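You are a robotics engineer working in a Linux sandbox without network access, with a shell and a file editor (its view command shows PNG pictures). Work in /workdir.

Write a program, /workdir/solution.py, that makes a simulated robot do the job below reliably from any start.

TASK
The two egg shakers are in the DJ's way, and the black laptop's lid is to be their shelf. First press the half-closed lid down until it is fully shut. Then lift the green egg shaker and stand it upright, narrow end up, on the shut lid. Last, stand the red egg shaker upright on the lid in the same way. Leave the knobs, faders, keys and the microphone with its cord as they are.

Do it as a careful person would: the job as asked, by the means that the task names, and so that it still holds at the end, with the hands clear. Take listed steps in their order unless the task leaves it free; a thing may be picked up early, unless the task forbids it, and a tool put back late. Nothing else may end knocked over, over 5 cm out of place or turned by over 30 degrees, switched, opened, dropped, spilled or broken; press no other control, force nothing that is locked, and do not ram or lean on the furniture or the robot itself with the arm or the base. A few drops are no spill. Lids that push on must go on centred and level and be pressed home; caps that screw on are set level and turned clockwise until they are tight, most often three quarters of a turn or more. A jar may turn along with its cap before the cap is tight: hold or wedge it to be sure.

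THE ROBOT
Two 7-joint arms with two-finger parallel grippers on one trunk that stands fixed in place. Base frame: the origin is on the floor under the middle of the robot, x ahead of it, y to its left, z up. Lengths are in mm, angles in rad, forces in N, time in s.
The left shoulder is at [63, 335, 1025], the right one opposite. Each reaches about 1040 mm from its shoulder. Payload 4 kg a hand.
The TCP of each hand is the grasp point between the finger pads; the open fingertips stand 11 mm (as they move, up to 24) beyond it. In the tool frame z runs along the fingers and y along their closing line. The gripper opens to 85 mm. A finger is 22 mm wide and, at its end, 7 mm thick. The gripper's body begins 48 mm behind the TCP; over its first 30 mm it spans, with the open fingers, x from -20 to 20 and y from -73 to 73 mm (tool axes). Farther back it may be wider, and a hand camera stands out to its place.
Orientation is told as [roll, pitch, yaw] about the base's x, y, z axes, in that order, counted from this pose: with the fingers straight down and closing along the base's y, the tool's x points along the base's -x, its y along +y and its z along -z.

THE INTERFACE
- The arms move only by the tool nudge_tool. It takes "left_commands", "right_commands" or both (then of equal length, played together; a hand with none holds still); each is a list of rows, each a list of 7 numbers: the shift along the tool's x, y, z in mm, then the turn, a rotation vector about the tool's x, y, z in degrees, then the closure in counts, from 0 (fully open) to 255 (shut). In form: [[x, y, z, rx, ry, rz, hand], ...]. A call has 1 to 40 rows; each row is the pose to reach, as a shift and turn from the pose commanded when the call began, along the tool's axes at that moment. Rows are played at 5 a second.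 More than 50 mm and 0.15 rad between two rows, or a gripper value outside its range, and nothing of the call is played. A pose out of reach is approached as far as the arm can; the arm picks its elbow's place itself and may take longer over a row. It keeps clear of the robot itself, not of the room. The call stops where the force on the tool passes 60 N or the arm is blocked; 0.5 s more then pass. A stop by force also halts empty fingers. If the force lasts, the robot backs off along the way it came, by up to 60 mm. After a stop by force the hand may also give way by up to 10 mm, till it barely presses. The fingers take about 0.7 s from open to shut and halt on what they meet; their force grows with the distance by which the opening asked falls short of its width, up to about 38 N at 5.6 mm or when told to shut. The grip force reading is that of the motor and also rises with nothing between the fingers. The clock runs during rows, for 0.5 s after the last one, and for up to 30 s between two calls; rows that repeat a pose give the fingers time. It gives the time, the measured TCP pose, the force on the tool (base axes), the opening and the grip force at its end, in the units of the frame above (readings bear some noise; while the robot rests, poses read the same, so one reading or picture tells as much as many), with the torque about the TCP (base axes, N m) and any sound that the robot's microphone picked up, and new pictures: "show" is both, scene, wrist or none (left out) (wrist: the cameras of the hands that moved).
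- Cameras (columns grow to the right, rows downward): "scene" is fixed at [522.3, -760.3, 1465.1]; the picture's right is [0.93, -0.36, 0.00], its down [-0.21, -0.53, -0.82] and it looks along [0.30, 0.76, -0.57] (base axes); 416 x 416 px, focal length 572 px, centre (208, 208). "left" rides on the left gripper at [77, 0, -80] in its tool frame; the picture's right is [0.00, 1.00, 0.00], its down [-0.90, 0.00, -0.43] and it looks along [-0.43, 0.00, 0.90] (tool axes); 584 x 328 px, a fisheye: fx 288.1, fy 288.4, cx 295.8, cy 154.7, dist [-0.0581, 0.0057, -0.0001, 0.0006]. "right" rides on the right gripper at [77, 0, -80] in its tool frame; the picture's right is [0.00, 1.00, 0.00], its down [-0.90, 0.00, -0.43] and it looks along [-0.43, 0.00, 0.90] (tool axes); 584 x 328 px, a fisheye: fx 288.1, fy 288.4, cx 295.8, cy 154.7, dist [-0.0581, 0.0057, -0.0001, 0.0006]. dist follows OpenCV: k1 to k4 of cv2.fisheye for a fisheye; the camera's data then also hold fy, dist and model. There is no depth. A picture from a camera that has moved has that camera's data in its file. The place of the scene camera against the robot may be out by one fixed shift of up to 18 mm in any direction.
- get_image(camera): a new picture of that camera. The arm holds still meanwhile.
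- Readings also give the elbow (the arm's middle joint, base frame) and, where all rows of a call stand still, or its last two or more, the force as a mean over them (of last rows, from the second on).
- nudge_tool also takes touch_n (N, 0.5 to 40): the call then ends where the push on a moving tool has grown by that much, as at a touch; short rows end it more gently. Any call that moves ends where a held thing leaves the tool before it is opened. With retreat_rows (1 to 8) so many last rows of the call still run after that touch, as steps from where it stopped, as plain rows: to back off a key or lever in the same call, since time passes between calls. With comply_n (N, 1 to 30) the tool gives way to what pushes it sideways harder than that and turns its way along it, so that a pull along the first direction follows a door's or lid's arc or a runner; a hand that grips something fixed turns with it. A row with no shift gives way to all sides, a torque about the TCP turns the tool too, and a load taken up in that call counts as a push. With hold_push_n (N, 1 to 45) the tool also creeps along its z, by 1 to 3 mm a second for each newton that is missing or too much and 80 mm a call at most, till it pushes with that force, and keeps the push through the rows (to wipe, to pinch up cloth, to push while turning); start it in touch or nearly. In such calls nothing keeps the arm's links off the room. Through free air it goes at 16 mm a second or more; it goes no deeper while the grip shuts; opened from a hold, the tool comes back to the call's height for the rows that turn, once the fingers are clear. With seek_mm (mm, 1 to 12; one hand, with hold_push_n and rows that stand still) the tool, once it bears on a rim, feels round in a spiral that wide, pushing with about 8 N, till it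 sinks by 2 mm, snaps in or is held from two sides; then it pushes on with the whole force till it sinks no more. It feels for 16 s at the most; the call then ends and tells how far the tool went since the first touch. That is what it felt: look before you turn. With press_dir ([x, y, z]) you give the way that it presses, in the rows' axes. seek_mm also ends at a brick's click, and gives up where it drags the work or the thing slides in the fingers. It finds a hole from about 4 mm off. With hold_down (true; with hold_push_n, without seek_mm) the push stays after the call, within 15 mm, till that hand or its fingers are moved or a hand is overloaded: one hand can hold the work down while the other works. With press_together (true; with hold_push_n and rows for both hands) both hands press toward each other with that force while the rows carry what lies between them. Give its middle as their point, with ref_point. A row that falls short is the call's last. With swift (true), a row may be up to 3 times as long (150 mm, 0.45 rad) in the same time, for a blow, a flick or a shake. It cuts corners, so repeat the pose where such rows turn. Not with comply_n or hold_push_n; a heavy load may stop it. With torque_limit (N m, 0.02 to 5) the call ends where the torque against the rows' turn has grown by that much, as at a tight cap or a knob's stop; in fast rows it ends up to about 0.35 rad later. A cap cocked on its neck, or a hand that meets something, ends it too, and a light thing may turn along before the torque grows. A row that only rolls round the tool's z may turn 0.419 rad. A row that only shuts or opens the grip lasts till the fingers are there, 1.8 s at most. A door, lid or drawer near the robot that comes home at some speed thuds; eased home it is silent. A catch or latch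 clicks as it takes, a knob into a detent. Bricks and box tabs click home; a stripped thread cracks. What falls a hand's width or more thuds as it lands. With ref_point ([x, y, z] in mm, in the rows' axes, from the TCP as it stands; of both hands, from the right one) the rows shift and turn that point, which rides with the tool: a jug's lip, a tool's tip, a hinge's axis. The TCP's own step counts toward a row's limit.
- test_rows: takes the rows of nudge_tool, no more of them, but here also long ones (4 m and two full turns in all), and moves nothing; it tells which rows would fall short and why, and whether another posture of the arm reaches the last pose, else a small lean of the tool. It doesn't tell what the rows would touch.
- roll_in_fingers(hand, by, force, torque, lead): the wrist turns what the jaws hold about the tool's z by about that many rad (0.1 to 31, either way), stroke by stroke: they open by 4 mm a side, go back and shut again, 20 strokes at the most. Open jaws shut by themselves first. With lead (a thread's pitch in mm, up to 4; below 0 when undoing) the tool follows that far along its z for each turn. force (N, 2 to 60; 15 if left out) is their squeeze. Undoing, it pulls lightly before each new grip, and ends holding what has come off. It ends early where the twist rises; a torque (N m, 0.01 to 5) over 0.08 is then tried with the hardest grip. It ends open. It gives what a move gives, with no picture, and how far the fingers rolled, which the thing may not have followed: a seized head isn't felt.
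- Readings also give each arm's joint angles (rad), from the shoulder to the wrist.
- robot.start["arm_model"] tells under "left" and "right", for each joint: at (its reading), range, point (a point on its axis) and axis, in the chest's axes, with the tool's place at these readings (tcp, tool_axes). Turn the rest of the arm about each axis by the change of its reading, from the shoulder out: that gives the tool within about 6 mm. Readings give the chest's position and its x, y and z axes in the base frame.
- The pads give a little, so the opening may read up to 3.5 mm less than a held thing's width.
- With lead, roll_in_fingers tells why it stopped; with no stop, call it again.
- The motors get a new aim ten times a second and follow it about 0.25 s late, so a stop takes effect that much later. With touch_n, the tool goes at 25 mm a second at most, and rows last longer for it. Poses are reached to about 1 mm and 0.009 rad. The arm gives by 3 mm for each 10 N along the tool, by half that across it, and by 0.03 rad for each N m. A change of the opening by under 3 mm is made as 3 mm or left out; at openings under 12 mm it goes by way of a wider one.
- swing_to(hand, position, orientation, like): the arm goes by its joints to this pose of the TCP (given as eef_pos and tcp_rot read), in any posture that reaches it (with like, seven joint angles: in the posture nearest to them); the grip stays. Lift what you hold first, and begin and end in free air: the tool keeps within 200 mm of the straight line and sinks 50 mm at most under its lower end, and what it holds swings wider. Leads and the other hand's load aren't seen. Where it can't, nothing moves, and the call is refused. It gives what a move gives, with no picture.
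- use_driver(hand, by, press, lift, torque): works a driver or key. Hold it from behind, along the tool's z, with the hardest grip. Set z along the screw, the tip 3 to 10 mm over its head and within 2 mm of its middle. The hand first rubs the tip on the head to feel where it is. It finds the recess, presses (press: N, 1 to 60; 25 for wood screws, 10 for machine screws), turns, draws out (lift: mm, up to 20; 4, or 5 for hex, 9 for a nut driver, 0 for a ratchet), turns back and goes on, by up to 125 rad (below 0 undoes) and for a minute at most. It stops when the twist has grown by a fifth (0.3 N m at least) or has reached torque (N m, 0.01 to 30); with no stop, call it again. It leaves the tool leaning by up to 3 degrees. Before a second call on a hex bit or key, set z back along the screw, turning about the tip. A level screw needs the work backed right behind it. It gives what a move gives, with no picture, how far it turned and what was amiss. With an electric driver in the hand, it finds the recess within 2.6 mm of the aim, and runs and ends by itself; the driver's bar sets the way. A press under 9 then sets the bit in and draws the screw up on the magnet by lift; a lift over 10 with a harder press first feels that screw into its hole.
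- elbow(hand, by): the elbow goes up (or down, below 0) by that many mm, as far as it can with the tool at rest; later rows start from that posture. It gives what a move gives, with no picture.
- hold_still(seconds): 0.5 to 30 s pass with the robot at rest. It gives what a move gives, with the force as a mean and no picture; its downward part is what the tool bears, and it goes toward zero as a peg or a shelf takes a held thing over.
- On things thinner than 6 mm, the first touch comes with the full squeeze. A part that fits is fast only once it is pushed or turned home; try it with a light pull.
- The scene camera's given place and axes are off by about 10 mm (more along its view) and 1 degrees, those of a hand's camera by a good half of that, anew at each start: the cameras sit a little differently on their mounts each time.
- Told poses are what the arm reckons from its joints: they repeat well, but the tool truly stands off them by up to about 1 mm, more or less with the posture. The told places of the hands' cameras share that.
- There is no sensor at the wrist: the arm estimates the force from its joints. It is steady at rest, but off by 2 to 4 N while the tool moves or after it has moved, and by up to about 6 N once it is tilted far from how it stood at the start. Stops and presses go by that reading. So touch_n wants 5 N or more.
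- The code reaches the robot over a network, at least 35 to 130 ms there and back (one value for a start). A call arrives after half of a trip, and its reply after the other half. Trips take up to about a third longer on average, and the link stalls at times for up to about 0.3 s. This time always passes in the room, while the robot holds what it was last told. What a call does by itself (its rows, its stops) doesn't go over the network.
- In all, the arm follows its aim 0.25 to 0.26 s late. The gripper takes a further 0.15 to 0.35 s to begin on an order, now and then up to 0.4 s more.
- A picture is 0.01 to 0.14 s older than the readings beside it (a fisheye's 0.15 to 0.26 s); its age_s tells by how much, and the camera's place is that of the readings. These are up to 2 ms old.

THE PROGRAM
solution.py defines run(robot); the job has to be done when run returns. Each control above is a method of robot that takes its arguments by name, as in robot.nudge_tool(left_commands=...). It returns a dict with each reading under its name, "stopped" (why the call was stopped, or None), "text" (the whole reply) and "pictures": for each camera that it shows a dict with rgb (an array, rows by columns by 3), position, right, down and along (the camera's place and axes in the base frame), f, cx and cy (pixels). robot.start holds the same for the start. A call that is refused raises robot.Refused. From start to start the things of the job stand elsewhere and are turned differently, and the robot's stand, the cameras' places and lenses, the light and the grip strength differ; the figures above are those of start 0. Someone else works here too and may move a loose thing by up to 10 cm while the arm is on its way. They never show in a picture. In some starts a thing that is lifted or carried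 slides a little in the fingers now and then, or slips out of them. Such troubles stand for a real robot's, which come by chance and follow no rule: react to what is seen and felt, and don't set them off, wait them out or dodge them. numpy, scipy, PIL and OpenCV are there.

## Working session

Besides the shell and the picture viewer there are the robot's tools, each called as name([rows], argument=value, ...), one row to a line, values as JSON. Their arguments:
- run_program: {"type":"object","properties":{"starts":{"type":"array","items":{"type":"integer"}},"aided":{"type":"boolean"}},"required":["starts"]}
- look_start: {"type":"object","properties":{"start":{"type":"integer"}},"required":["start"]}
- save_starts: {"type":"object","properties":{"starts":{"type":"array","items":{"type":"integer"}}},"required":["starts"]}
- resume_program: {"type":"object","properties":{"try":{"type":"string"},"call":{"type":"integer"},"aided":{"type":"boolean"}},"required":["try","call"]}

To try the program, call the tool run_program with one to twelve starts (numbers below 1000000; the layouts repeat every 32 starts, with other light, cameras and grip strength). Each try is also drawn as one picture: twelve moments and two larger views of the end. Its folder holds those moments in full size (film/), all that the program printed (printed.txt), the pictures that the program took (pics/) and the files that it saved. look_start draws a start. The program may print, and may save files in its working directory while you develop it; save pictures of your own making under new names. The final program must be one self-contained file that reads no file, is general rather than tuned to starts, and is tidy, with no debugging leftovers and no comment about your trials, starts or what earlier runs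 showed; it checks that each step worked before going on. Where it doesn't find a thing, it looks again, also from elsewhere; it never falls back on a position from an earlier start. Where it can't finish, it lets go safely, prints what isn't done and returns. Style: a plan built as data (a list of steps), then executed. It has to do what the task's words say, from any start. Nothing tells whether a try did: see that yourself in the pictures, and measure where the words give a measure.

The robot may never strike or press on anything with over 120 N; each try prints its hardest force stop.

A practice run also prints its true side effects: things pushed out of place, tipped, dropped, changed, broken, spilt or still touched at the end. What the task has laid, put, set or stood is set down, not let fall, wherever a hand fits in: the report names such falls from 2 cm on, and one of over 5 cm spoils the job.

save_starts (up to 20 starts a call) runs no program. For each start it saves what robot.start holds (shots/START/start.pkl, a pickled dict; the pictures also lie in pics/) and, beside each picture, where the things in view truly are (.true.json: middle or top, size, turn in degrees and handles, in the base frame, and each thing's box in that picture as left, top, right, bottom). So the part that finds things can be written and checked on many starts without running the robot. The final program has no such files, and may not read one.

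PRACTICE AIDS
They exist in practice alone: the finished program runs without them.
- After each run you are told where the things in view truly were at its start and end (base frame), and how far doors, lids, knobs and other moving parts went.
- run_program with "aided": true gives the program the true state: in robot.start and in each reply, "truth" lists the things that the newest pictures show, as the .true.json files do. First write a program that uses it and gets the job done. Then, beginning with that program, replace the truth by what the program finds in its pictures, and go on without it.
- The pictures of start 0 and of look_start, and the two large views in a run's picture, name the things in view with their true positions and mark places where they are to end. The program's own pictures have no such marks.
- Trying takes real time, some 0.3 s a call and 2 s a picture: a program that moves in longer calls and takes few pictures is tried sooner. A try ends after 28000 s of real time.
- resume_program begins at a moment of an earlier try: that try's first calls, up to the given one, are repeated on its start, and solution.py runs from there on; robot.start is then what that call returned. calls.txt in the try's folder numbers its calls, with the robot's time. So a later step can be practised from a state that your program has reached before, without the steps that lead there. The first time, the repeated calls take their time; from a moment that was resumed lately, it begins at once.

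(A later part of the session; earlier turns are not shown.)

```bash
cd /workdir; cat src/d_arm.py src/f_job.py
```

```text
# ---------------------------------------------------------------- the arm

class Arm:
    """The right arm: its model, its latest readings and its moves. A pose is (TCP, tool axes)."""

    def __init__(self, robot):
        self.robot, self.reply, self.opening = robot, robot.start, FULLY_OPEN
        self.mount = np.zeros(6)
        self.leftmost = np.pi
        model = robot.start["arm_model"]["right"]
        chest, origin = np.array(robot.start["chest axes"]).T, np.array(robot.start["chest position"])
        self.rest, self.limits = np.array(model["at"]), np.array(model["range"]).T
        self.pivots = np.array(model["point"]) @ chest.T + origin
        self.hinges = np.array([unit(axis) for axis in model["axis"]]) @ chest.T
        self.rest_pose = chest @ model["tcp"] + origin, chest @ np.array(model["tool_axes"]).T
        self.shoulder = self.pivots[1]

    @property
    def pose(self):
        axes = Rotation.from_euler("xyz", self.reply["right_tcp_rot"]).as_matrix() @ FINGERS_DOWN
        return np.array(self.reply["right_eef_pos"], float), axes

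    @property
    def gap(self):
        return self.reply["right_finger_gap"]

    def bearing(self, point):
        return heading_of(point - self.shoulder)

    def forward(self, joints):
        """The tool's pose at these joint angles, and how far the elbow swings out to the right."""
        turn, shift, points = np.eye(3), np.zeros(3), []
        for joint, pivot in zip(Rotation.from_rotvec(self.hinges * (joints - self.rest)[:, None]).as_matrix(), self.pivots):
            points.append(turn @ pivot + shift - self.shoulder)
            shift, turn = shift + turn @ (pivot - joint @ pivot), turn @ joint
        outward = unit(np.cross(points[5], UP))
        swivel = np.arctan2(points[3] @ outward, points[3] @ np.cross(outward, unit(points[5])))
        return turn @ self.rest_pose[0] + shift, turn @ self.rest_pose[1], swivel

    def posture(self, pose):
        """Joint angles for a pose with the elbow up and outward, away from the microphone, or None."""
        def errors(joints):
            tcp, axes, swivel = self.forward(joints)
            return np.r_[tcp - pose[0], 300 * Rotation.from_matrix(axes @ pose[1].T).as_rotvec(), 10 * (swivel - ELBOW_OUT)]

        low, high = self.limits[0] + 0.2, self.limits[1] - 0.2
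        low[1] = 0.05
        best = least_squares(errors, [self.bearing(pose[0]) - 0.8, 0.6, -0.9, 1.4, 0.5, 1.0, 0.0], bounds=(low, high), max_nfev=60)
        return best.x if np.linalg.norm(best.fun[:6]) < 2 and abs(best.fun[6]) < 3 else None

    def reaches(self, tcp, axes, furthest=706):
        """Whether the wrist lies neither too far, nor too near, nor toward the microphone on the left."""
        wrist = tcp - HAND_LENGTH * axes[..., 2] - self.shoulder
        stretch = np.linalg.norm(wrist, axis=-1)
        spread = (UPPER_ARM ** 2 + stretch ** 2 - FOREARM ** 2) / (2 * UPPER_ARM * stretch)
        steepness = np.arcsin(wrist[..., 2] / stretch) + np.arccos(np.clip(spread, -1, 1))
        return (stretch > 300) & (stretch < furthest) & (steepness < np.radians(86)) & (heading_of(wrist) < self.leftmost)

    def move(self, *poses, step=35.0, turn=0.12, settle=0, **options):
        """Go straight through poses, so many mm and rad a row. Gives why it stopped, or None."""
        path = [self.pose]
        for pose in poses:
            path += between(path[-1], pose, step, turn)
        path = path[1:] + path[-1:] * settle
        closure = float(3 * (FULLY_OPEN - self.opening))
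        while path:
            (tcp, axes), part, path = self.pose, path[:40], path[40:]
            rows = [np.r_[(p - tcp) @ axes, Rotation.from_matrix(axes.T @ r).as_rotvec(degrees=True), closure].tolist()
                    for p, r in part]
            self.reply = self.robot.nudge_tool(right_commands=rows, **options)
            if self.reply["stopped"]:
                break
        return self.reply["stopped"]

    def grip(self, opening):
        self.opening = opening
        self.move(self.pose, settle=2)

    def swing(self, pose):
        joints = self.posture(pose)
        if joints is None:
            raise Trouble("the arm has no posture for the next pose")
        angles = Rotation.from_matrix(pose[1] @ FINGERS_DOWN).as_euler("xyz")
        self.reply = self.robot.swing_to(hand="right", position=pose[0].tolist(), orientation=angles.tolist(),
                                         like=joints.tolist())
        return self.reply["stopped"]

    def overhead(self, pose, height):
        """A pose lifted to a height, and drawn in or out as far as the reach needs it."""
        tcp, outward = np.r_[pose[0][:2], max(height, pose[0][2])], level(self.bearing(pose[0]))
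        shifts = [shift for shift in sorted(range(-300, 301, 10), key=abs) if self.reaches(tcp + shift * outward, pose[1])]
        return tcp + min(shifts, key=abs, default=0) * outward, pose[1]

    def elbow_strays(self):
        return self.forward(np.array(self.reply["right_joint angles"]))[2] < np.radians(8)

    def view(self):
        picture = self.robot.get_image(camera="right")["pictures"]["right"]
        return View(picture, (*self.pose, self.gap), self.mount)

    def vantage(self, target, floor, distance, tilt, veer=0.0, roll=0.0):
        """A reachable pose above a floor that shows a target from about this distance and tilt, or None."""
        for change, further in product(sorted(np.arange(-0.8, 0.81, 0.04), key=abs), range(0, 121, 15)):
            axes = rolled(attitude(self.bearing(target) + veer, tilt + change), roll)
            tcp = target - axes @ (CAMERA_SEAT + (distance + further) * CAMERA_AIM)
            if tilt + change < 1.15 and tcp[2] > floor and self.reaches(tcp, axes):
                return tcp, axes
        return None


# ---------------------------------------------------------------- the steps

SHELF_SPOTS = {"green": -80, "red": 40}


class Job:
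    """What is known of the table, and the steps that change it."""

    def __init__(self, robot):
        self.robot, self.arm = robot, Arm(robot)
        self.deck = self.laptop = None
        self.eggs = {}

    @property
    def table(self):
        return self.deck.origin[2]

    # ---- getting about and looking

    def travel(self, pose, **options):
        """Go to a pose in free air: over the top, and by the joints where the tool turns far."""
        arm, start = self.arm, self.arm.pose
        if turn_between(start[1], pose[1]) > 1.5 or arm.elbow_strays():
            high = arm.overhead(pose, self.table + TURNING_HEIGHT)
            stopped = arm.move(arm.overhead(start, self.table + TURNING_HEIGHT)) or arm.swing(high) or arm.move(pose, **options)
        else:
            far = np.linalg.norm((pose[0] - start[0])[:2]) > 80
            by_way_of = [arm.overhead(end, self.table + SAFE_HEIGHT) for end in (start, pose) if far and end[0][2] < self.table + SAFE_HEIGHT]
            stopped = arm.move(*by_way_of, pose, **options)
        if stopped and "left the tool" not in stopped:
            raise Trouble(f"the arm met something on its way ({stopped})")

    def look(self, target, *vantages):
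        """Pictures of a target from those vantages (distance, tilt, veer, roll) that can be reached."""
        self.arm.opening, views = FULLY_OPEN, []
        for vantage in vantages:
            pose = self.arm.vantage(target, self.table + SAFE_HEIGHT + 2, *vantage)
            if pose:
                self.travel(pose, settle=1)
                views.append(self.arm.view())
        return views

    def glimpse_eggs(self):
        """Both eggs roughly, from the first pictures or else with the hand drawn aside and turned."""
        arm, (tcp, axes) = self.arm, self.arm.pose
        scene, hand = (self.robot.start["pictures"][camera] for camera in ("scene", "right"))
        pair = find_pair([View(scene), View(hand, (tcp, axes, arm.gap))], arm.shoulder)
        for shift, veer in (([-60, 0, 30], 0.0), ([-60, -100, 30], 0.5), ([-120, -200, 30], -0.6)):
            if pair is None:
                arm.move((tcp + shift, rolled(attitude(veer, 0.3), np.pi)), settle=1)
                scene = self.robot.get_image(camera="scene")["pictures"]["scene"]
                pair = find_pair([View(scene), arm.view()], arm.shoulder)
        if pair is None:
            raise Trouble("the egg shakers are not to be seen")
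        return pair

    def expect_deck(self, green, red):
        """The controller's rough pose, from the eggs that stand on its two jog wheels."""
        middle = (green.centre + red.centre) / 2 - (WHEEL_HEIGHT + EGG_FOOT) * UP
        across = red.centre - green.centre
        self.deck = Slab(middle, heading_of(across * np.sign(across @ level(self.arm.bearing(middle) - np.pi / 2))))
        self.arm.leftmost = self.arm.bearing(self.deck.point(-WHEEL_OFFSET, 0, 0)) + 0.2

    def find_laptop(self, around):
        """The laptop and its lid's angle, from more and more vantages till the outline fits."""
        views = []
        for vantage in ((420, 0.8, 0.25), (360, 0.7, 0.45), (460, 0.7, 0.1), (330, 0.9, 0.3)):
            views += self.look(around.point(0, 0, LID_TOP + 100 * np.sin(around.angle)), vantage)
            if len(views) >= 2:
                laptop, quality = fit_laptop(views, around, [130, 130, 0.45, 0.5])
                note("laptop", laptop, quality)
                if quality > 0.18:
                    return laptop
        raise Trouble("the laptop is not to be seen")

    def inspect(self, colour, near, views=()):
        """An egg's pose from close pictures taken from different sides, or None."""
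        views = list(views)
        for vantage in ((210, 0.3, 0.0), (210, 0.8, 0.45), (210, 0.75, -0.1), (260, 0.5, 0.6)):
            views += self.look(near, vantage)
            egg = find_egg(views, colour, near, 130) if len(views) >= 2 else None
            if egg:
                note("inspect", colour, egg.centre, egg.axis, egg.misfit, len(egg.seen))
            if egg and len(egg.seen) >= (2 if egg.upright else 3):
                return egg
        return egg if egg and len(egg.seen) >= 2 else None

    def search(self, colour, near):
        """Look for an egg where it was last known, then over the lid, the controller and the table."""
        places = [near, self.laptop.point(0, -40, LID_TOP)]
        places += [self.deck.point(along, back, DECK_HEIGHT) for along, back in ((0, 40), (-100, 60), (100, 60), (0, -120))]
        for place, vantage in product(places, ((320, 0.5, 0.1), (320, 0.75, 0.5))):
            glimpse = find_egg(self.look(np.r_[place[:2], self.table + 40], vantage), colour, place, 450)
            egg = glimpse and abs(glimpse.centre[2] - self.table - 50) < 90 and self.inspect(colour, glimpse.centre)
            if egg:
                return egg
        raise Trouble(f"the {colour} egg shaker is not to be seen")

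    # ---- handling an egg

    def close_in(self, colour, transfer):
        """Bring the open fingers round the egg, watching it on the way. Gives whether they got there."""
        arm, egg, (tcp, axes) = self.arm, self.eggs[colour], transfer.pick.pose
        arm.opening, shift = FULLY_OPEN, np.zeros(3)
        for distance in (70, 45, 45, 0):
            pose = backed_off((tcp + shift, axes), distance)
            if distance:
                self.travel(pose, settle=1)
            else:
                arm.opening = transfer.pick.opening
                if arm.move(pose, step=5, settle=1, touch_n=9):
                    self.shunned.append(axes)
                    break
            seen = find_egg([arm.view()], colour, egg.centre, 130, egg.axis)
            note("close_in", distance, seen and (seen.centre, seen.misfit))
            if seen and np.linalg.norm(seen.centre - egg.centre) > 10:
                self.eggs[colour] = seen
                break
            if distance == 0:
                return True
            if seen is None:
                self.eggs[colour] = self.search(colour, egg.centre)
                return False
            shift = seen.centre - egg.centre
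        arm.move(backed_off(arm.pose, 70 - distance), step=15)
        return False

    def holding(self, hold):
        return abs(self.arm.gap - hold.width) < 6

    def carry(self, planner, transfer):
        """Lift the held egg and bring it above its goal. Gives whether it is still held."""
        arm, above = self.arm, raised(transfer.place.pose, 26)
        path = turn_between(arm.pose[1], above[1]) < 1.5 and planner.carry_path(arm.pose, transfer)
        stopped = arm.move(path[0] if path else raised(arm.pose, 30), step=15)
        if not stopped and self.holding(transfer.hold):
            if path:
                stopped = arm.move(path[1], above, step=18)
            else:
                self.travel(above, step=18)
        if stopped and self.holding(transfer.hold):
            raise Trouble(f"the egg shaker met something on its way ({stopped})")
        return self.holding(transfer.hold)

    def set_down(self, floor, opening):
        """Lower till the held thing bears, at most to a height of the TCP, and only then let go."""
        arm = self.arm
        for probe in range(4):
            tcp, axes = arm.pose
            touched = arm.move((np.r_[tcp[:2], floor - 8], axes), step=1.5, touch_n=6)
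            note("set_down", arm.pose[0][2] - floor, touched and touched[:60])
            if not touched or arm.pose[0][2] < floor + 3 or (probe > 0 and arm.pose[0][2] > tcp[2] - 2):
                break
        if touched or arm.gap < 10:
            arm.grip(opening)
        return bool(touched)

    def on_shelf(self, egg):
        along, back, height = self.laptop.local(egg.centre)
        return (egg.upright and abs(along) < LID_WIDTH / 2 - 25 and abs(back) < LID_DEPTH / 2 - 25
                and abs(height - LID_TOP - EGG_FOOT) < 7)

    # ---- the steps

    def survey(self):
        """Turn the hand camera to the front, calibrate it, and find the eggs and the controller."""
        arm, pair = self.arm, self.glimpse_eggs()
        self.expect_deck(*pair)
        bearing = arm.bearing(self.deck.point(WHEEL_OFFSET, 0, 0))
        aside, ahead = (np.r_[(arm.shoulder + radius * level(bearing - 0.12))[:2], self.table + 295] for radius in (420, 560))
        if arm.move((aside, arm.pose[1])) or arm.swing(arm.overhead((ahead, attitude(bearing, 0.4)), 0)):
            raise Trouble("the arm met something as it turned")
        middle, views = (pair[0].centre + pair[1].centre) / 2, []
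        for vantages in ([(310, 0.7, 0.2), (280, 0.35, 0.1, 0.5), (280, 0.35, 0.1, -0.9), (270, 0.1, 0.4)],
                         [(360, 0.5, 0.4), (240, 0.5, 0.0, -0.5)]):
            views += self.look(middle, *vantages)
            mount = calibrate_mount(views)
            if mount is None:
                continue
            for view in views:
                view.remount(mount)
            eggs = [find_egg(views, colour, egg.centre, 170, UP) for colour, egg in zip(SHELF_SPOTS, pair)]
            if all(egg and len(egg.seen) >= 2 for egg in eggs):
                arm.mount = refine_mount(views, mount, eggs)
                self.eggs = {colour: fit_egg(egg.seen, egg.centre, UP) for colour, egg in zip(SHELF_SPOTS, eggs)}
                self.expect_deck(*self.eggs.values())
                self.deck, quality = fit_deck(views, self.deck)
                note("survey", mount, arm.mount, [e.centre for e in self.eggs.values()], self.deck, quality)
                if quality > 0.4:
                    return
        raise Trouble("the hand camera does not show the egg shakers and the controller")

    def shut_lid(self):
        """Lead the lid down with the shut fingers till it bears, then see that it stays there."""
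        arm = self.arm
        self.laptop = self.find_laptop(Slab(self.deck.point(0, 300, 0), self.deck.yaw, 0.5))
        for _ in range(3):
            laptop = self.laptop
            angles = np.r_[np.arange(laptop.angle + 0.03, 0.07, -0.05), 0.07]
            arc = [laptop.point(*on_lid(-20, 190, angle)) + 8 * UP for angle in angles]
            arc.insert(0, arc[0] + 45 * UP)
            tools = [attitude(arm.bearing(arc[-1]), tilt) for tilt in np.radians(np.arange(15, 66))]
            axes = next((each for each in tools if arm.reaches(np.array(arc) - 24 * each[:, 2], each).all()), None)
            if axes is None:
                raise Trouble("the lid is out of reach")
            poses = [(tip - finger_reach(0) * axes[:, 2], axes) for tip in arc]
            arm.opening = 0
            self.travel(poses[0])
            arm.move(*poses[1:], step=12, touch_n=15)
            bears = arm.move(raised(arm.pose, -40), step=2, touch_n=10)
            lowest = (arm.pose[0] + hand_shape(0) @ axes.T)[:, 2].min()
            arm.move(backed_off(arm.pose, 15), raised(backed_off(arm.pose, 60), 40))
            note("press", lowest - self.table, bears and bears[:50])
            self.laptop = self.find_laptop(Slab(laptop.origin, laptop.yaw))
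            if bears and abs(lowest - self.table - LID_TOP) < 7 and self.laptop.angle < 0.14:
                if np.linalg.norm(self.laptop.origin - laptop.origin) < 20:
                    self.laptop = Slab(laptop.origin, laptop.yaw)
                return
        raise Trouble("the lid does not stay shut")

    def shelve(self, colour):
        """Move an egg, again from wherever it ends up, till it is seen standing where it was set down."""
        arm, self.shunned = self.arm, []
        for _ in range(10):
            others = [egg for name, egg in self.eggs.items() if name != colour]
            planner = Planner(arm, self.deck, self.laptop, others)
            transfer = planner.plan(self.eggs[colour], SHELF_SPOTS[colour], self.shunned)
            if transfer is None:
                raise Trouble(f"the fingers cannot get at the {colour} egg shaker")
            note("plan", colour, np.degrees(np.arctan2(transfer.hold.axis[0], -transfer.hold.axis[2])), transfer.hold.centre, transfer.pick.opening, transfer.goal.centre, transfer.goal.axis, transfer.cost)
            if not self.close_in(colour, transfer):
                continue
            arm.grip(0)
            note("grip", arm.gap)
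            if not self.holding(transfer.hold):
                self.shunned.append(arm.pose[1])
                arm.grip(transfer.pick.opening)
                arm.move(backed_off(arm.pose, 60), step=15)
            elif self.carry(planner, transfer):
                if not self.set_down(transfer.place.pose[0][2], transfer.place.opening):
                    raise Trouble("nothing bears the egg shaker where it was to be set down")
                arm.move(backed_off(arm.pose, 30), raised(backed_off(arm.pose, 65), 15), step=12)
                egg = self.inspect(colour, transfer.goal.centre)
                if egg:
                    self.eggs[colour] = egg
                    if self.on_shelf(egg) and np.linalg.norm(egg.centre - transfer.goal.centre) < 25:
                        return
                    continue
            else:
                print(f"The {colour} egg shaker slipped out of the fingers; looking for it.")
                arm.move(arm.overhead(arm.pose, self.table + SAFE_HEIGHT))
            self.eggs[colour] = self.search(colour, arm.pose[0])
        raise Trouble(f"the {colour} egg shaker would not stand on the lid")

    def finish(self):
        """With the hand clear above the table, see that both eggs stand on the lid; mend what doesn't."""
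        for _ in range(2):
            middle = np.mean([egg.centre for egg in self.eggs.values()], 0)
            views = self.look(middle, (260, 0.85, 0.4), (320, 0.55, 0.2))
            seen = {colour: find_egg(views, colour, egg.centre, 40) for colour, egg in self.eggs.items()}
            doubtful = [colour for colour, egg in seen.items() if not (egg and self.on_shelf(egg))]
            if not doubtful:
                return
            for colour in doubtful:
                self.eggs[colour] = self.search(colour, self.eggs[colour].centre)
                if not self.on_shelf(self.eggs[colour]):
                    self.shelve(colour)
        raise Trouble("the egg shakers are not seen standing on the lid")

    def let_go(self):
        """Set down whatever is held and draw the hand back."""
        arm = self.arm
        if arm.opening == 0 and arm.gap > 10:
            self.set_down(self.table + 10, arm.gap + 20)
        if self.deck and arm.pose[0][2] < self.table + SAFE_HEIGHT:
            arm.move(backed_off(arm.pose, 70), step=12, touch_n=15)


PLAN = [
    ("find the egg shakers and the controller", Job.survey, ()),
    ("press the laptop's lid shut", Job.shut_lid, ()),
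    ("stand the green egg shaker on the lid", Job.shelve, ("green",)),
    ("stand the red egg shaker on the lid", Job.shelve, ("red",)),
    ("check the shelf with the hand clear", Job.finish, ()),
]


def run(robot):
    job = Job(robot)
    for number, (words, step, arguments) in enumerate(PLAN):
        try:
            step(job, *arguments)
        except (Trouble, robot.Refused) as trouble:
            print(f"Stopped: {trouble}.")
            print("Not done: " + "; ".join(words for words, _, _ in PLAN[number:]) + ".")
            with suppress(robot.Refused):
                job.let_go()
            return
        print(f"Done: {words}.")
```

```bash
cd /workdir; cat src/e_plan.py src/z_debug.py
```

```text
# ---------------------------------------------------------------- ways to hold and move an egg

def grid(*axes):
    return np.array(list(product(*axes)), float)


def hand_shape(gap):
    """Points on the fingers, the gripper's body, the camera and the wrist, in tool axes."""
    tip, inner = finger_reach(gap), gap / 2
    half = np.r_[grid((-11, 0, 11), (inner, inner + 7), (tip, tip - 12, tip - 24)),
                 grid((-14, 14), (inner + 22,), (tip - 38, tip - 50)),
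                 grid((-20, 20), (25, 50, 73), (-48, -78)),
                 grid((55, 78, 100), (8, 25), (-72, -95, -120)),
                 grid((-65,), (10, 30), (-90, -135))]
    ring = 47 * level(np.arange(12) * np.pi / 6)
    return np.concatenate([half, half * [1, -1, 1]] + [ring - back * UP for back in (78, 115, 150, 190, 240, 300)])


@dataclass
class Hold:
    """How an egg sits between the fingers: its centre and axis in tool axes, and its width there."""
    centre: np.ndarray
    axis: np.ndarray
    width: float
    cost: float


def holds(skews, angles):
    """Holds with the egg's axis at these angles (degrees) to the pads' faces and to the fingers."""
    found = []
    for (depth, cost), skew, angle in product(((11, 0.0), (15, 0.5)), np.radians(skews), np.radians(angles)):
        axis = np.array([np.cos(skew) * np.sin(angle), np.sin(skew), -np.cos(skew) * np.cos(angle)])
        centre = np.array([-1, 0, depth]) - EGG_WAIST * np.cos(skew) ** 2 * axis
        width = egg_extent(axis[1]) + egg_extent(-axis[1])
        found.append(Hold(centre, axis, width, cost + 1.5 * abs(axis[1]) + 0.5 * max(0.35 - abs(angle), 0)))
    return found


SQUARE_HOLDS = holds([0], range(10, 75, 5))
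OTHER_HOLDS = (holds([0], range(80, 131, 10)) + holds([0, -20, 20, -40, 40], range(-130, -39, 15))
               + holds([-20, 20, -40, 40], range(40, 131, 15)) + holds([-65, 65], range(-150, 151, 60))
               + holds([-90, 90], [90]))


@dataclass
class Reach:
    """A tool pose at an egg, with the opening at which the fingers go in or out there."""
    pose: tuple
    opening: float
    cost: float


@dataclass
class Transfer:
    hold: Hold
    pick: Reach
    place: Reach
    goal: Egg
    cost: float


class Planner:
    """Chooses how to take one egg and where to put it, clear of everything else on the table."""

    def __init__(self, arm, deck, laptop, others):
        self.arm, self.deck, self.laptop, self.others = arm, deck, laptop, others

    def clearance(self, points):
        """How high points stand above what is beneath them."""
        along, back, height = np.moveaxis(self.deck.local(points), -1, 0)
        on_laptop = np.all(abs(self.laptop.local(points)[..., :2]) < [LID_WIDTH / 2 + 4, LID_DEPTH / 2 + 4], -1)
        tops = [top * ((left < along) & (along < right) & (near < back) & (back < far))
                for left, right, near, far, top in KEEP_OUT]
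        tops += [LID_TOP * on_laptop, WHEEL_HEIGHT * (np.hypot(abs(along) - WHEEL_OFFSET, back) < WHEEL_RADIUS + 5)]
        for egg in self.others:
            beside = np.linalg.norm((points - egg.centre)[..., :2], axis=-1) < 38
            tops.append((self.deck.local(egg.centre)[2] + 38) * beside)
        return height - np.max(tops, 0)

    def hand_clearance(self, tcp, axes, gap):
        return self.clearance(tcp[..., None, :] + hand_shape(gap) @ np.swapaxes(axes, -1, -2)).min(-1)

    def reach(self, egg, hold, openings, shunned=()):
        """The easiest tool pose that has this hold on an egg, or None."""
        aligned = Rotation.align_vectors([egg.axis], [hold.axis])[0]
        axes = (Rotation.from_rotvec(np.outer(np.radians(np.arange(0, 360, 5)), egg.axis)) * aligned).as_matrix()
        tcp = egg.centre - axes @ hold.centre
        fit = self.arm.reaches(tcp + 25 * UP, axes, 722) & self.arm.reaches(tcp - 60 * axes[..., 2] + 15 * UP, axes, 722)
        fit &= axes[:, 2, 2] < -0.25
        if not fit.any():
            return None
        tcp, axes, choices = tcp[fit], axes[fit], []
        awkward = turn_between(axes, attitude(self.arm.bearing(egg.centre), 0.4))
        awkward += 1.0 * ~self.arm.reaches(tcp + 25 * UP, axes)
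        awkward += sum(2.0 * (turn_between(axes, other) < 0.3) for other in shunned)
        closed = self.hand_clearance(tcp, axes, hold.width)
        for rank, opening in enumerate(openings):
            room = np.minimum(closed, self.hand_clearance(tcp, axes, opening))
            cost = np.where(room > 1, awkward + 0.3 * rank + 0.3 * np.maximum(5 - room, 0), np.inf)
            choices.append(Reach((tcp[cost.argmin()], axes[cost.argmin()]), opening, cost.min()))
        return min((choice for choice in choices if choice.cost < np.inf), key=lambda choice: choice.cost, default=None)

    def transfer(self, egg, goals, choice_of_holds, shunned=()):
        """The easiest way to bring an egg into one of these (pose, cost) goals in one hold, or None."""
        goals = [(goal, cost) for goal, cost in goals
                 if all(np.linalg.norm(goal.centre - other.centre) > 90 for other in self.others)]
        choices = []
        for hold in choice_of_holds:
            pick = self.reach(egg, hold, (FULLY_OPEN, hold.width + 16), shunned)
            for goal, cost in goals if pick else []:
                place = self.reach(goal, hold, (hold.width + 22, hold.width + 12))
                if place:
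                    choices.append(Transfer(hold, pick, place, goal, hold.cost + pick.cost + place.cost + cost))
        choices.sort(key=lambda choice: choice.cost)
        return next((choice for choice in choices[:60]
                     if all(self.arm.posture(end.pose) is not None for end in (choice.pick, choice.place))), None)

    def plan(self, egg, along, shunned):
        """Stand the egg on the lid near a spot; failing that, put it where that can be done next."""
        shelf = [(Egg(self.laptop.point(spot, -50, LID_TOP + EGG_FOOT), UP), abs(spot - along) / 100)
                 for spot in range(-120, 121, 40)]
        wheels = [self.deck.point(side * WHEEL_OFFSET, 0, WHEEL_HEIGHT) for side in (-1, 1)]
        standing = shelf + [(Egg(wheel + EGG_FOOT * UP, UP), 2.0) for wheel in wheels
                            if not (egg.upright and np.linalg.norm(egg.centre - wheel) < 70)]
        direct = self.transfer(egg, standing, SQUARE_HOLDS, shunned)
        if direct and direct.cost < 6:
            return direct
        stopovers = []
        for rest, veer in product(wheels + [self.laptop.point(-90, -55, LID_TOP)], (-140, -100, -50, 0, 50, 100, 140)):
            lying = Egg(rest + 20 * UP, level(self.arm.bearing(rest) + np.radians(veer)))
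            onward = self.transfer(lying, standing[1::2] + standing[-2:], SQUARE_HOLDS[6:13])
            if onward or np.linalg.norm(rest - self.arm.shoulder) < np.linalg.norm(egg.centre - self.arm.shoulder) - 50:
                stopovers.append((lying, onward.cost if onward else 8.0))
        return self.transfer(egg, standing + stopovers, SQUARE_HOLDS + OTHER_HOLDS, shunned)

    def carry_path(self, start, transfer):
        """The lowest straight way from a lift to above the goal that clears everything, or None."""
        around = np.r_[[np.zeros(3)], 26 * level(np.arange(8) * np.pi / 4)]
        for extra in (0, 20, 45, 70):
            ends = raised(start, 30 + extra), raised(transfer.place.pose, 26 + extra)
            tcp, axes = (np.array(part) for part in zip(*between(*ends, 10, 0.1)))
            drop = egg_extent(-(axes @ transfer.hold.axis)[:, 2])
            undersides = tcp + axes @ transfer.hold.centre - np.outer(drop, UP)
            if (self.clearance(undersides[:, None] + around).min() > 12
                    and self.hand_clearance(tcp, axes, transfer.hold.width).min() > 12):
                return ends
        return None



import pickle, time
np.set_printoptions(precision=2, suppress=True, linewidth=250)
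NOTES = open("notes.txt", "w"); LOG = []
def note(*a):
    print(*[round(float(x), 2) if isinstance(x, (float, np.floating)) else x for x in a], file=NOTES, flush=True)
DROP = False
class Spy:
    def __init__(self, robot): self.r = robot; self.start = robot.start; self.Refused = robot.Refused; self.arm = Arm(robot); g = np.random.default_rng(int(robot.start['pictures']['scene']['rgb'].sum())); self.carries = 0; self.which = g.integers(1, 3); self.share = g.uniform(0.1, 0.9); self.tip = np.array([g.uniform(-20, 20), -35., 0])
    def __getattr__(self, name):
        def call(**k):
            rows = k.get('right_commands')
            if DROP and rows and rows[0][6] == 255 and LOG[-1][2].get('right_finger_gap', 0) > 30 and np.linalg.norm(rows[-1][:3]) > 140:
                self.carries += 1
                if self.carries == self.which:
                    n = max(1, int(self.share * len(rows))); note('DROP', self.which, n, len(rows))
                    r = self.r.nudge_tool(right_commands=rows[:n + 1]); LOG.append((name, k, r))
                    w = self.tip
                    rows = [[0, 0, 0, *(float(x) for x in w * min(i, 6) / 6), 255. if i < 7 else 60.] for i in range(1, 11)]
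                    r = self.r.nudge_tool(right_commands=rows); LOG.append((name, k, r))
                    r = self.r.nudge_tool(right_commands=[[0, 0, 0, 0, 0, 0, 255]] * 3); LOG.append((name, k, r))
                    return dict(r, stopped='the held thing left the tool')
            r = getattr(self.r, name)(**k); LOG.append((name, k, r))
            if name != 'get_image':
                q = np.array(r['right_joint angles'])
                note('   #%d' % len(LOG), name[:5], r['time_s'], np.round(r['right_eef_pos']), 'gap', r['right_finger_gap'], 'sw %.0f' % np.degrees(self.arm.forward(q)[2]), q, (r['stopped'] or '')[:90])
            return r
        return call
_run = run
def run(robot):
    try: _run(Spy(robot))
    finally: pickle.dump(LOG, open('log.pkl', 'wb'))
```

```bash
cd /workdir; cat build.sh; ls runs; for s in 38 39; do echo == $s; tail -32 runs/009_start$s/notes.txt | cut -c1-230; cat runs/009_start$s/printed.txt; done
```

```text
cd /workdir; cat src/a_head.py src/b_see.py src/c_egg.py src/d_arm.py src/e_plan.py src/f_job.py src/z_debug.py > solution.py; python3 -m py_compile solution.py; wc -l solution.py
003_start0
004_start1
004_start10
004_start14
004_start18
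004_start2
004_start29
004_start3
004_start5
005_start14
006_start2
007_start1
007_start10
007_start35
007_start50
007_start58
007_start62
008_start33
008_start34
008_start36
008_start37
009_start38
009_start39
009_start40
009_start41
== 38
   #31 nudge 51.2 [ 709. -135.  884.] gap 38.7 sw 17 [ 0.04  0.74 -0.42  1.61  0.97  0.35 -0.86] 
grip 38.7
   #32 nudge 52.6 [ 709. -135.  934.] gap 38.7 sw 21 [-0.03  0.69 -0.55  1.55  0.87  0.48 -0.73] 
   #33 nudge 55.8 [869. -42. 888.] gap 38.7 sw 44 [ 0.1   1.21 -0.79  0.65  0.76  0.83 -0.04] 
   #34 nudge 60.9 [869. -42. 862.] gap 38.7 sw 46 [ 0.08  1.24 -0.81  0.7   0.81  0.78 -0.07] stopped in row 23 (right hand): the force on the tool changed by as much as was asked; the
set_down 0.51 stopped in row 23 (right hand): the force on the tool change
   #35 nudge 62.6 [869. -42. 862.] gap 63.6 sw 46 [ 0.09  1.25 -0.81  0.68  0.81  0.8  -0.07] 
   #36 nudge 65.0 [836. -61. 946.] gap 63.6 sw 43 [ 0.02  1.07 -0.82  0.83  0.76  0.85 -0.1 ] 
   #37 nudge 66.5 [804. -62. 960.] gap 85.2 sw 40 [ 0.16  1.06 -0.74  0.63  0.72  1.17 -0.24] 
   #39 nudge 68.5 [ 788. -126.  951.] gap 85.2 sw 54 [-0.39  1.07 -1.1   1.26  0.75  0.56  0.25] 
inspect green [872.51 -39.02 860.92] [0. 0. 1.] 0.17 2
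plan red 50.0 [2.83 0.   7.79] 85.0 [ 955.07 -125.64  856.9 ] [0. 0. 1.] 0.99
   #41 nudge 71.0 [ 815. -344.  945.] gap 85.2 sw 2 [-0.04  0.71 -0.03  1.55  0.59  0.   -0.56] 
close_in 70 (array([ 877.31, -341.27,  879.51]), np.float64(0.23644724619551782))
   #43 nudge 72.5 [ 814. -344. 1059.] gap 85.2 sw 15 [-0.26  0.61 -0.4   1.39  0.63  0.35 -0.48] 
   #44 swing 74.6 [ 834. -341. 1060.] gap 85.2 sw 33 [-0.43  0.75 -0.8   1.29  1.07  0.54 -0.71] 
   #45 nudge 76.4 [ 836. -341.  923.] gap 85.2 sw 12 [-0.18  0.81 -0.27  1.47  1.58  0.14 -1.45] 
close_in 45 (array([ 877.85, -340.88,  880.96]), np.float64(0.26599063527175143))
   #47 nudge 77.5 [ 836. -341.  924.] gap 85.2 sw 12 [-0.18  0.81 -0.27  1.47  1.57  0.14 -1.43] 
close_in 45 (array([ 877.75, -340.95,  881.38]), np.float64(0.24673177590613596))
   #49 nudge 80.5 [ 869. -341.  884.] gap 85.2 sw 13 [-0.16  0.93 -0.26  1.36  1.67  0.13 -1.5 ] 
close_in 0 (array([ 878.09, -340.76,  880.87]), np.float64(0.35644195654353156))
   #51 nudge 82.5 [ 870. -341.  884.] gap 41.6 sw 13 [-0.16  0.93 -0.26  1.36  1.67  0.13 -1.5 ] 
grip 41.6
   #52 nudge 83.6 [ 870. -342.  914.] gap 41.6 sw 19 [-0.23  0.9  -0.39  1.33  1.4   0.21 -1.16] 
DROP 2 5 14
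   #56 nudge 93.8 [ 905. -244.  873.] gap 41.6 sw 64 [-0.06  1.37 -1.07  0.23  0.87  1.21  0.15] stopped in row 23 (right hand): the force on the tool changed by as much as was asked; the
set_down 63.4 stopped in row 23 (right hand): the force on the tool change
   #57 nudge 95.5 [ 905. -243.  873.] gap 41.6 sw 64 [-0.05  1.37 -1.07  0.22  0.86  1.21  0.15] stopped in row 6 (right hand): the force on the tool changed by as much as was asked; the 
set_down 63.3 stopped in row 6 (right hand): the force on the tool changed
   #58 nudge 97.1 [ 904. -238.  872.] gap 61.6 sw 64 [-0.06  1.37 -1.07  0.24  0.86  1.2   0.14] 
   #59 nudge 101.1 [ 876. -259.  953.] gap 62.0 sw 60 [-0.15  1.22 -1.06  0.4   0.82  1.25  0.08] 
Done: find the egg shakers and the controller.
Done: press the laptop's lid shut.
Done: stand the green egg shaker on the lid.
Stopped: the egg shaker met something on its way (the held thing left the tool).
Not done: stand the red egg shaker on the lid; check the shelf with the hand clear.
== 39
DROP 1 2 13
   #36 nudge 59.9 [ 644. -126.  940.] gap 0.0 sw 43 [ 0.18  1.09 -0.76  0.54  0.64  1.81 -0.2 ] 
   #37 nudge 63.2 [ 545. -171. 1045.] gap 85.2 sw 26 [-0.58  0.38 -1.15  1.76  0.53  0.76 -0.32] 
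   #39 nudge 65.3 [631. -80. 948.] gap 85.2 sw 36 [-0.03  0.78 -0.86  1.34  0.73  1.02 -0.49] 
   #41 nudge 67.3 [ 601. -154.  945.] gap 85.2 sw 45 [-0.7   0.8  -1.15  1.94  0.92  0.22 -0.04] 
inspect green [685.67 -56.33 840.  ] [-0.43 -0.72  0.55] 0.27 2
   #43 nudge 69.4 [583. -89. 947.] gap 85.2 sw 2 [ 0.46  0.4  -0.03  1.96  0.78  0.17 -0.91] 
inspect green [685.65 -56.45 840.12] [-0.43 -0.72  0.54] 0.27 3
plan green 30.0 [1.5  0.   6.67] 85.0 [807.14 -45.19 857.39] [0. 0. 1.] 2.51
   #45 nudge 71.6 [ 583.  -88. 1061.] gap 85.2 sw 8 [ 0.17  0.27 -0.4   1.75  0.47  0.53 -0.54] 
   #46 swing 78.1 [ 660.  -82. 1061.] gap 85.2 sw 32 [-0.15  0.65 -0.82  1.22  0.35  0.97 -2.52] 
   #47 nudge 79.6 [660. -82. 926.] gap 85.2 sw 29 [-0.12  0.75 -0.71  1.48  0.44  0.61 -2.57] 
close_in 70 (array([685.16, -57.54, 836.76]), np.float64(0.6014220569106691))
   #49 nudge 80.7 [668. -74. 894.] gap 85.2 sw 29 [-0.08  0.81 -0.66  1.47  0.46  0.56 -2.58] 
close_in 45 (array([685.16, -56.8 , 836.34]), np.float64(0.9983636535936773))
   #51 nudge 81.7 [668. -73. 893.] gap 85.2 sw 29 [-0.08  0.81 -0.67  1.47  0.45  0.56 -2.58] 
close_in 45 (array([685.47, -57.1 , 836.57]), np.float64(1.0249071364897075))
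   #53 nudge 84.7 [683. -58. 843.] gap 85.2 sw 29 [-0.02  0.9  -0.61  1.44  0.51  0.48 -2.63] 
close_in 0 None
   #55 nudge 86.8 [684. -58. 844.] gap 41.2 sw 28 [-0.02  0.9  -0.61  1.45  0.51  0.47 -2.63] 
grip 41.2
   #56 nudge 87.9 [684. -57. 874.] gap 41.2 sw 29 [-0.03  0.86 -0.63  1.42  0.47  0.54 -2.6 ] 
   #57 nudge 89.7 [ 684.  -57. 1061.] gap 41.2 sw 33 [-0.06  0.7  -0.78  1.1   0.38  1.01 -2.54] 
   #58 nudge 98.3 [ 684.  -57. 1000.] gap 40.0 sw 31 [-0.06  0.74 -0.74  1.24  0.39  0.84 -2.55] 
   #59 nudge 106.9 [684. -57. 941.] gap 39.6 sw 30 [-0.05  0.79 -0.7   1.33  0.43  0.71 -2.58] 
   #60 nudge 115.4 [684. -57. 882.] gap 39.6 sw 29 [-0.04  0.86 -0.65  1.41  0.48  0.56 -2.61] 
   #61 nudge 121.7 [684. -58. 844.] gap 39.2 sw 28 [-0.02  0.9  -0.6   1.45  0.49  0.47 -2.61] stopped in row 28 (right hand): the force on the tool changed by as much as was asked; the
set_down 33.61 stopped in row 28 (right hand): the force on the tool change
   #62 nudge 123.0 [683. -57. 844.] gap 39.2 sw 28 [-0.02  0.9  -0.59  1.45  0.48  0.47 -2.61] stopped in row 4 (right hand): the force on the tool changed by as much as was asked; the 
set_down 33.41 stopped in row 4 (right hand): the force on the tool changed
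   #63 nudge 124.6 [683. -57. 844.] gap 62.0 sw 28 [-0.02  0.9  -0.59  1.45  0.48  0.47 -2.61] 
   #64 nudge 128.6 [660. -82. 922.] gap 62.0 sw 29 [-0.12  0.75 -0.7   1.49  0.42  0.59 -2.56] 
Done: find the egg shakers and the controller.
Done: press the laptop's lid shut.
The green egg shaker slipped out of the fingers; looking for it.
Stopped: it found no way there; nothing moved.
Not done: stand the green egg shaker on the lid; stand the red egg shaker on the lid; check the shelf with the hand clear.
```

```bash
cd /workdir; cat src/c_egg.py
```

```text
# ---------------------------------------------------------------- the egg shakers

@dataclass
class Egg:
    centre: np.ndarray
    axis: np.ndarray
    misfit: float = 0.0
    seen: Sequence = ()

    @property
    def upright(self):
        return lean_of(self.axis) < np.radians(8)


def egg_extent(cosine):
    """How far an egg reaches from its centre in directions with this cosine to its axis."""
    sine = np.sqrt(np.maximum(1 - cosine ** 2, 0))
    return (np.multiply.outer(cosine, EGG_PROFILE[:, 0]) + np.multiply.outer(sine, EGG_PROFILE[:, 1])).max(-1)


class Outline:
    """The planes through a camera that graze one coloured patch where nothing hides its edge."""

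    def __init__(self, view, pixels):
        rays = view.local_rays(pixels)
        self.view, self.ray = view, unit(rays.mean(0))
        right = unit(np.cross([0, 1, 0], self.ray))
        ways = level(np.linspace(0, 2 * np.pi, 48, endpoint=False))[:, :2] @ [right, np.cross(self.ray, right)]
        extents = (rays / (rays @ self.ray)[:, None]) @ ways.T
        normals = ways - (extents.max(0) + 0.2 / view.focal[0])[:, None] * self.ray
        grazed = pixels[extents.argmax(0)]
        free = view.clear(grazed[:, None] + [(0, 0), (3, 0), (-3, 0), (0, 3), (0, -3)]).all(1)
        self.normals = (normals / np.linalg.norm(normals, axis=1, keepdims=True))[free]
        self.rough = view.at + view.axes @ self.ray * 22.0 / np.sin(np.arctan(extents.max(0).mean()))

    def gaps(self, centre, axis):
        """By how many pixels an egg in this pose would stand out over each plane."""
        offset, axis = (centre - self.view.at) @ self.view.axes, axis @ self.view.axes
        return (self.normals @ offset + egg_extent(self.normals @ axis)) * self.view.focal[0] / np.linalg.norm(offset)

    def misses(self, point):
        return np.linalg.norm(np.cross(point - self.view.at, self.view.axes @ self.ray))


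def outlines(view, colour):
    """The outlines of all round patches of an egg's colour."""
    red, green, blue = np.moveaxis(cv2.GaussianBlur(view.rgb, (0, 0), 0.7).astype(np.float32), -1, 0)
    if colour == "green":
        chroma, least = green - np.maximum(red, blue) - 0.5 * np.maximum(red - blue, 0), 0.14
    else:
        chroma, least = red - np.maximum(green, blue) - 1.5 * np.maximum(green - blue, 0), 0.3
    mask = (chroma > least * (np.maximum.reduce([red, green, blue]) + 15)) & (chroma > 10)
    mask = cv2.morphologyEx(mask.astype(np.uint8), cv2.MORPH_OPEN, np.ones((3, 3), np.uint8))
    _, labels, boxes, _ = cv2.connectedComponentsWithStats(mask)
    square, disc = np.ones((7, 7), np.uint8), cv2.getStructuringElement(cv2.MORPH_ELLIPSE, (13, 13))
    found = []
    for label, (x, y, width, height, area) in enumerate(boxes):
        if label == 0 or area < 50:
            continue
        box = np.s_[max(y - 8, 0):y + height + 8, max(x - 8, 0):x + width + 8]
        patch = labels[box] == label
        tint = chroma[box] * cv2.dilate(patch.astype(np.uint8), square)
        full = np.maximum(cv2.dilate(tint, square), 0.5 * np.median(tint[patch]))
        fine = cv2.resize(tint / full, None, fx=4, fy=4, interpolation=cv2.INTER_CUBIC) > 0.5
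        fine = cv2.morphologyEx(fine.astype(np.uint8), cv2.MORPH_OPEN, disc)
        contours = cv2.findContours(fine, cv2.RETR_EXTERNAL, cv2.CHAIN_APPROX_NONE)[0]
        contour = max(contours, key=cv2.contourArea, default=None)
        if contour is None or cv2.contourArea(contour) <= 0.75 * cv2.contourArea(cv2.convexHull(contour)):
            continue
        outline = Outline(view, (contour[:, 0] + 0.5) / 4 - 0.5 + [box[1].start, box[0].start])
        if len(outline.normals) >= 24:
            found.append(outline)
    return found


def fit_egg(seen, centre, axis, turning=False):
    """The egg pose near this one that fills the outlines best.

    Beside the pose, the fit allows for blur that swells all outlines and for a small shift of each view.
    """
    sideways = np.linalg.svd([axis])[2][1:] * turning
    stiffness = np.r_[0, 0, 0, 0.01, 0.01, 3, np.full(3 * len(seen), 2.5)]

    def pose(x):
        return centre + x[:3], unit(axis + x[3:5] @ sideways / 30)

    def gaps(x):
        middle, way = pose(x)
        return x[5] + np.concatenate([each.gaps(middle + shift, way) for each, shift in zip(seen, x[6:].reshape(-1, 3))])

    best = least_squares(lambda x: np.r_[gaps(x), stiffness * x], np.zeros(len(stiffness)), loss="soft_l1", max_nfev=30)
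    return Egg(*pose(best.x), np.mean(abs(gaps(best.x))), seen)


def find_egg(views, colour, near, radius, axis=None):
    """The egg that these views agree on within a radius of a place, or None. A given axis is kept."""
    patches, choices = [outlines(view, colour) for view in views], []
    for seed in (outline for each in patches for outline in each):
        if np.linalg.norm(seed.rough - near) < radius and not any(seed in choice.seen for choice in choices):
            nearest = [min(each, key=lambda outline: outline.misses(seed.rough)) for each in patches if each]
            seen = [outline for outline in nearest if outline.misses(seed.rough) < 40]
            egg = fit_egg(seen, seed.rough, UP if axis is None else axis)
            if axis is None:
                fits = [fit_egg(seen, egg.centre, way, True) for way in [UP, *level(np.arange(6) * np.pi / 3)]]
                fits = [fit for fit in fits if lean_of(fit.axis) < 1.9 and 1.4 * fit.misfit + 0.1 < egg.misfit]
                egg = min(fits, key=lambda fit: fit.misfit, default=egg)
            choices.append(egg)
    choices = [egg for egg in choices if egg.misfit < 1.2]
    return min(choices, key=lambda egg: (egg.misfit + 0.5) / len(egg.seen), default=None)


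def find_pair(views, shoulder):
    """A green and a red egg that stand side by side within the arm's reach, or None."""
    def standing(colour):
        eggs = [fit_egg([outline], outline.rough, UP) for view in views for outline in outlines(view, colour)]
        return [egg for egg in eggs if egg.misfit < 1.0 and np.linalg.norm(egg.centre - shoulder) < 1050]

    pairs = [(green, red) for green, red in product(standing("green"), standing("red"))
             if abs(np.linalg.norm(green.centre - red.centre) - 2 * WHEEL_OFFSET) < 130
             and abs(green.centre[2] - red.centre[2]) < 70]
    return min(pairs, key=lambda pair: pair[0].misfit + pair[1].misfit, default=None)


def refine_mount(views, mount, eggs):
    """The camera seat near this one at which the views agree best on where the standing eggs are."""
    def fingertips(seat):
        for view in views:
            view.remount(seat)
        tcp, tool, _ = views[0].hand
        return (tcp + 10 * tool[:, 2] - views[0].at) @ views[0].axes

    def errors(x):
        drift = np.r_[(fingertips(x[:6]) - tips) / [0.2, 0.25, 0.8], (x[3:6] - mount[3:]) / 0.005]
        centres = x[6:].reshape(-1, 3)
        return np.concatenate([drift] + [each.gaps(c, UP) for egg, c in zip(eggs, centres) for each in egg.seen])

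    tips = fingertips(mount)
    first = np.concatenate([mount] + [egg.centre for egg in eggs])
    best = least_squares(errors, first, loss="soft_l1", f_scale=0.7, x_scale="jac")
    seat = best.x[:6] if np.mean(abs(best.fun)) < 0.8 else mount
    fingertips(seat)
    return seat
```

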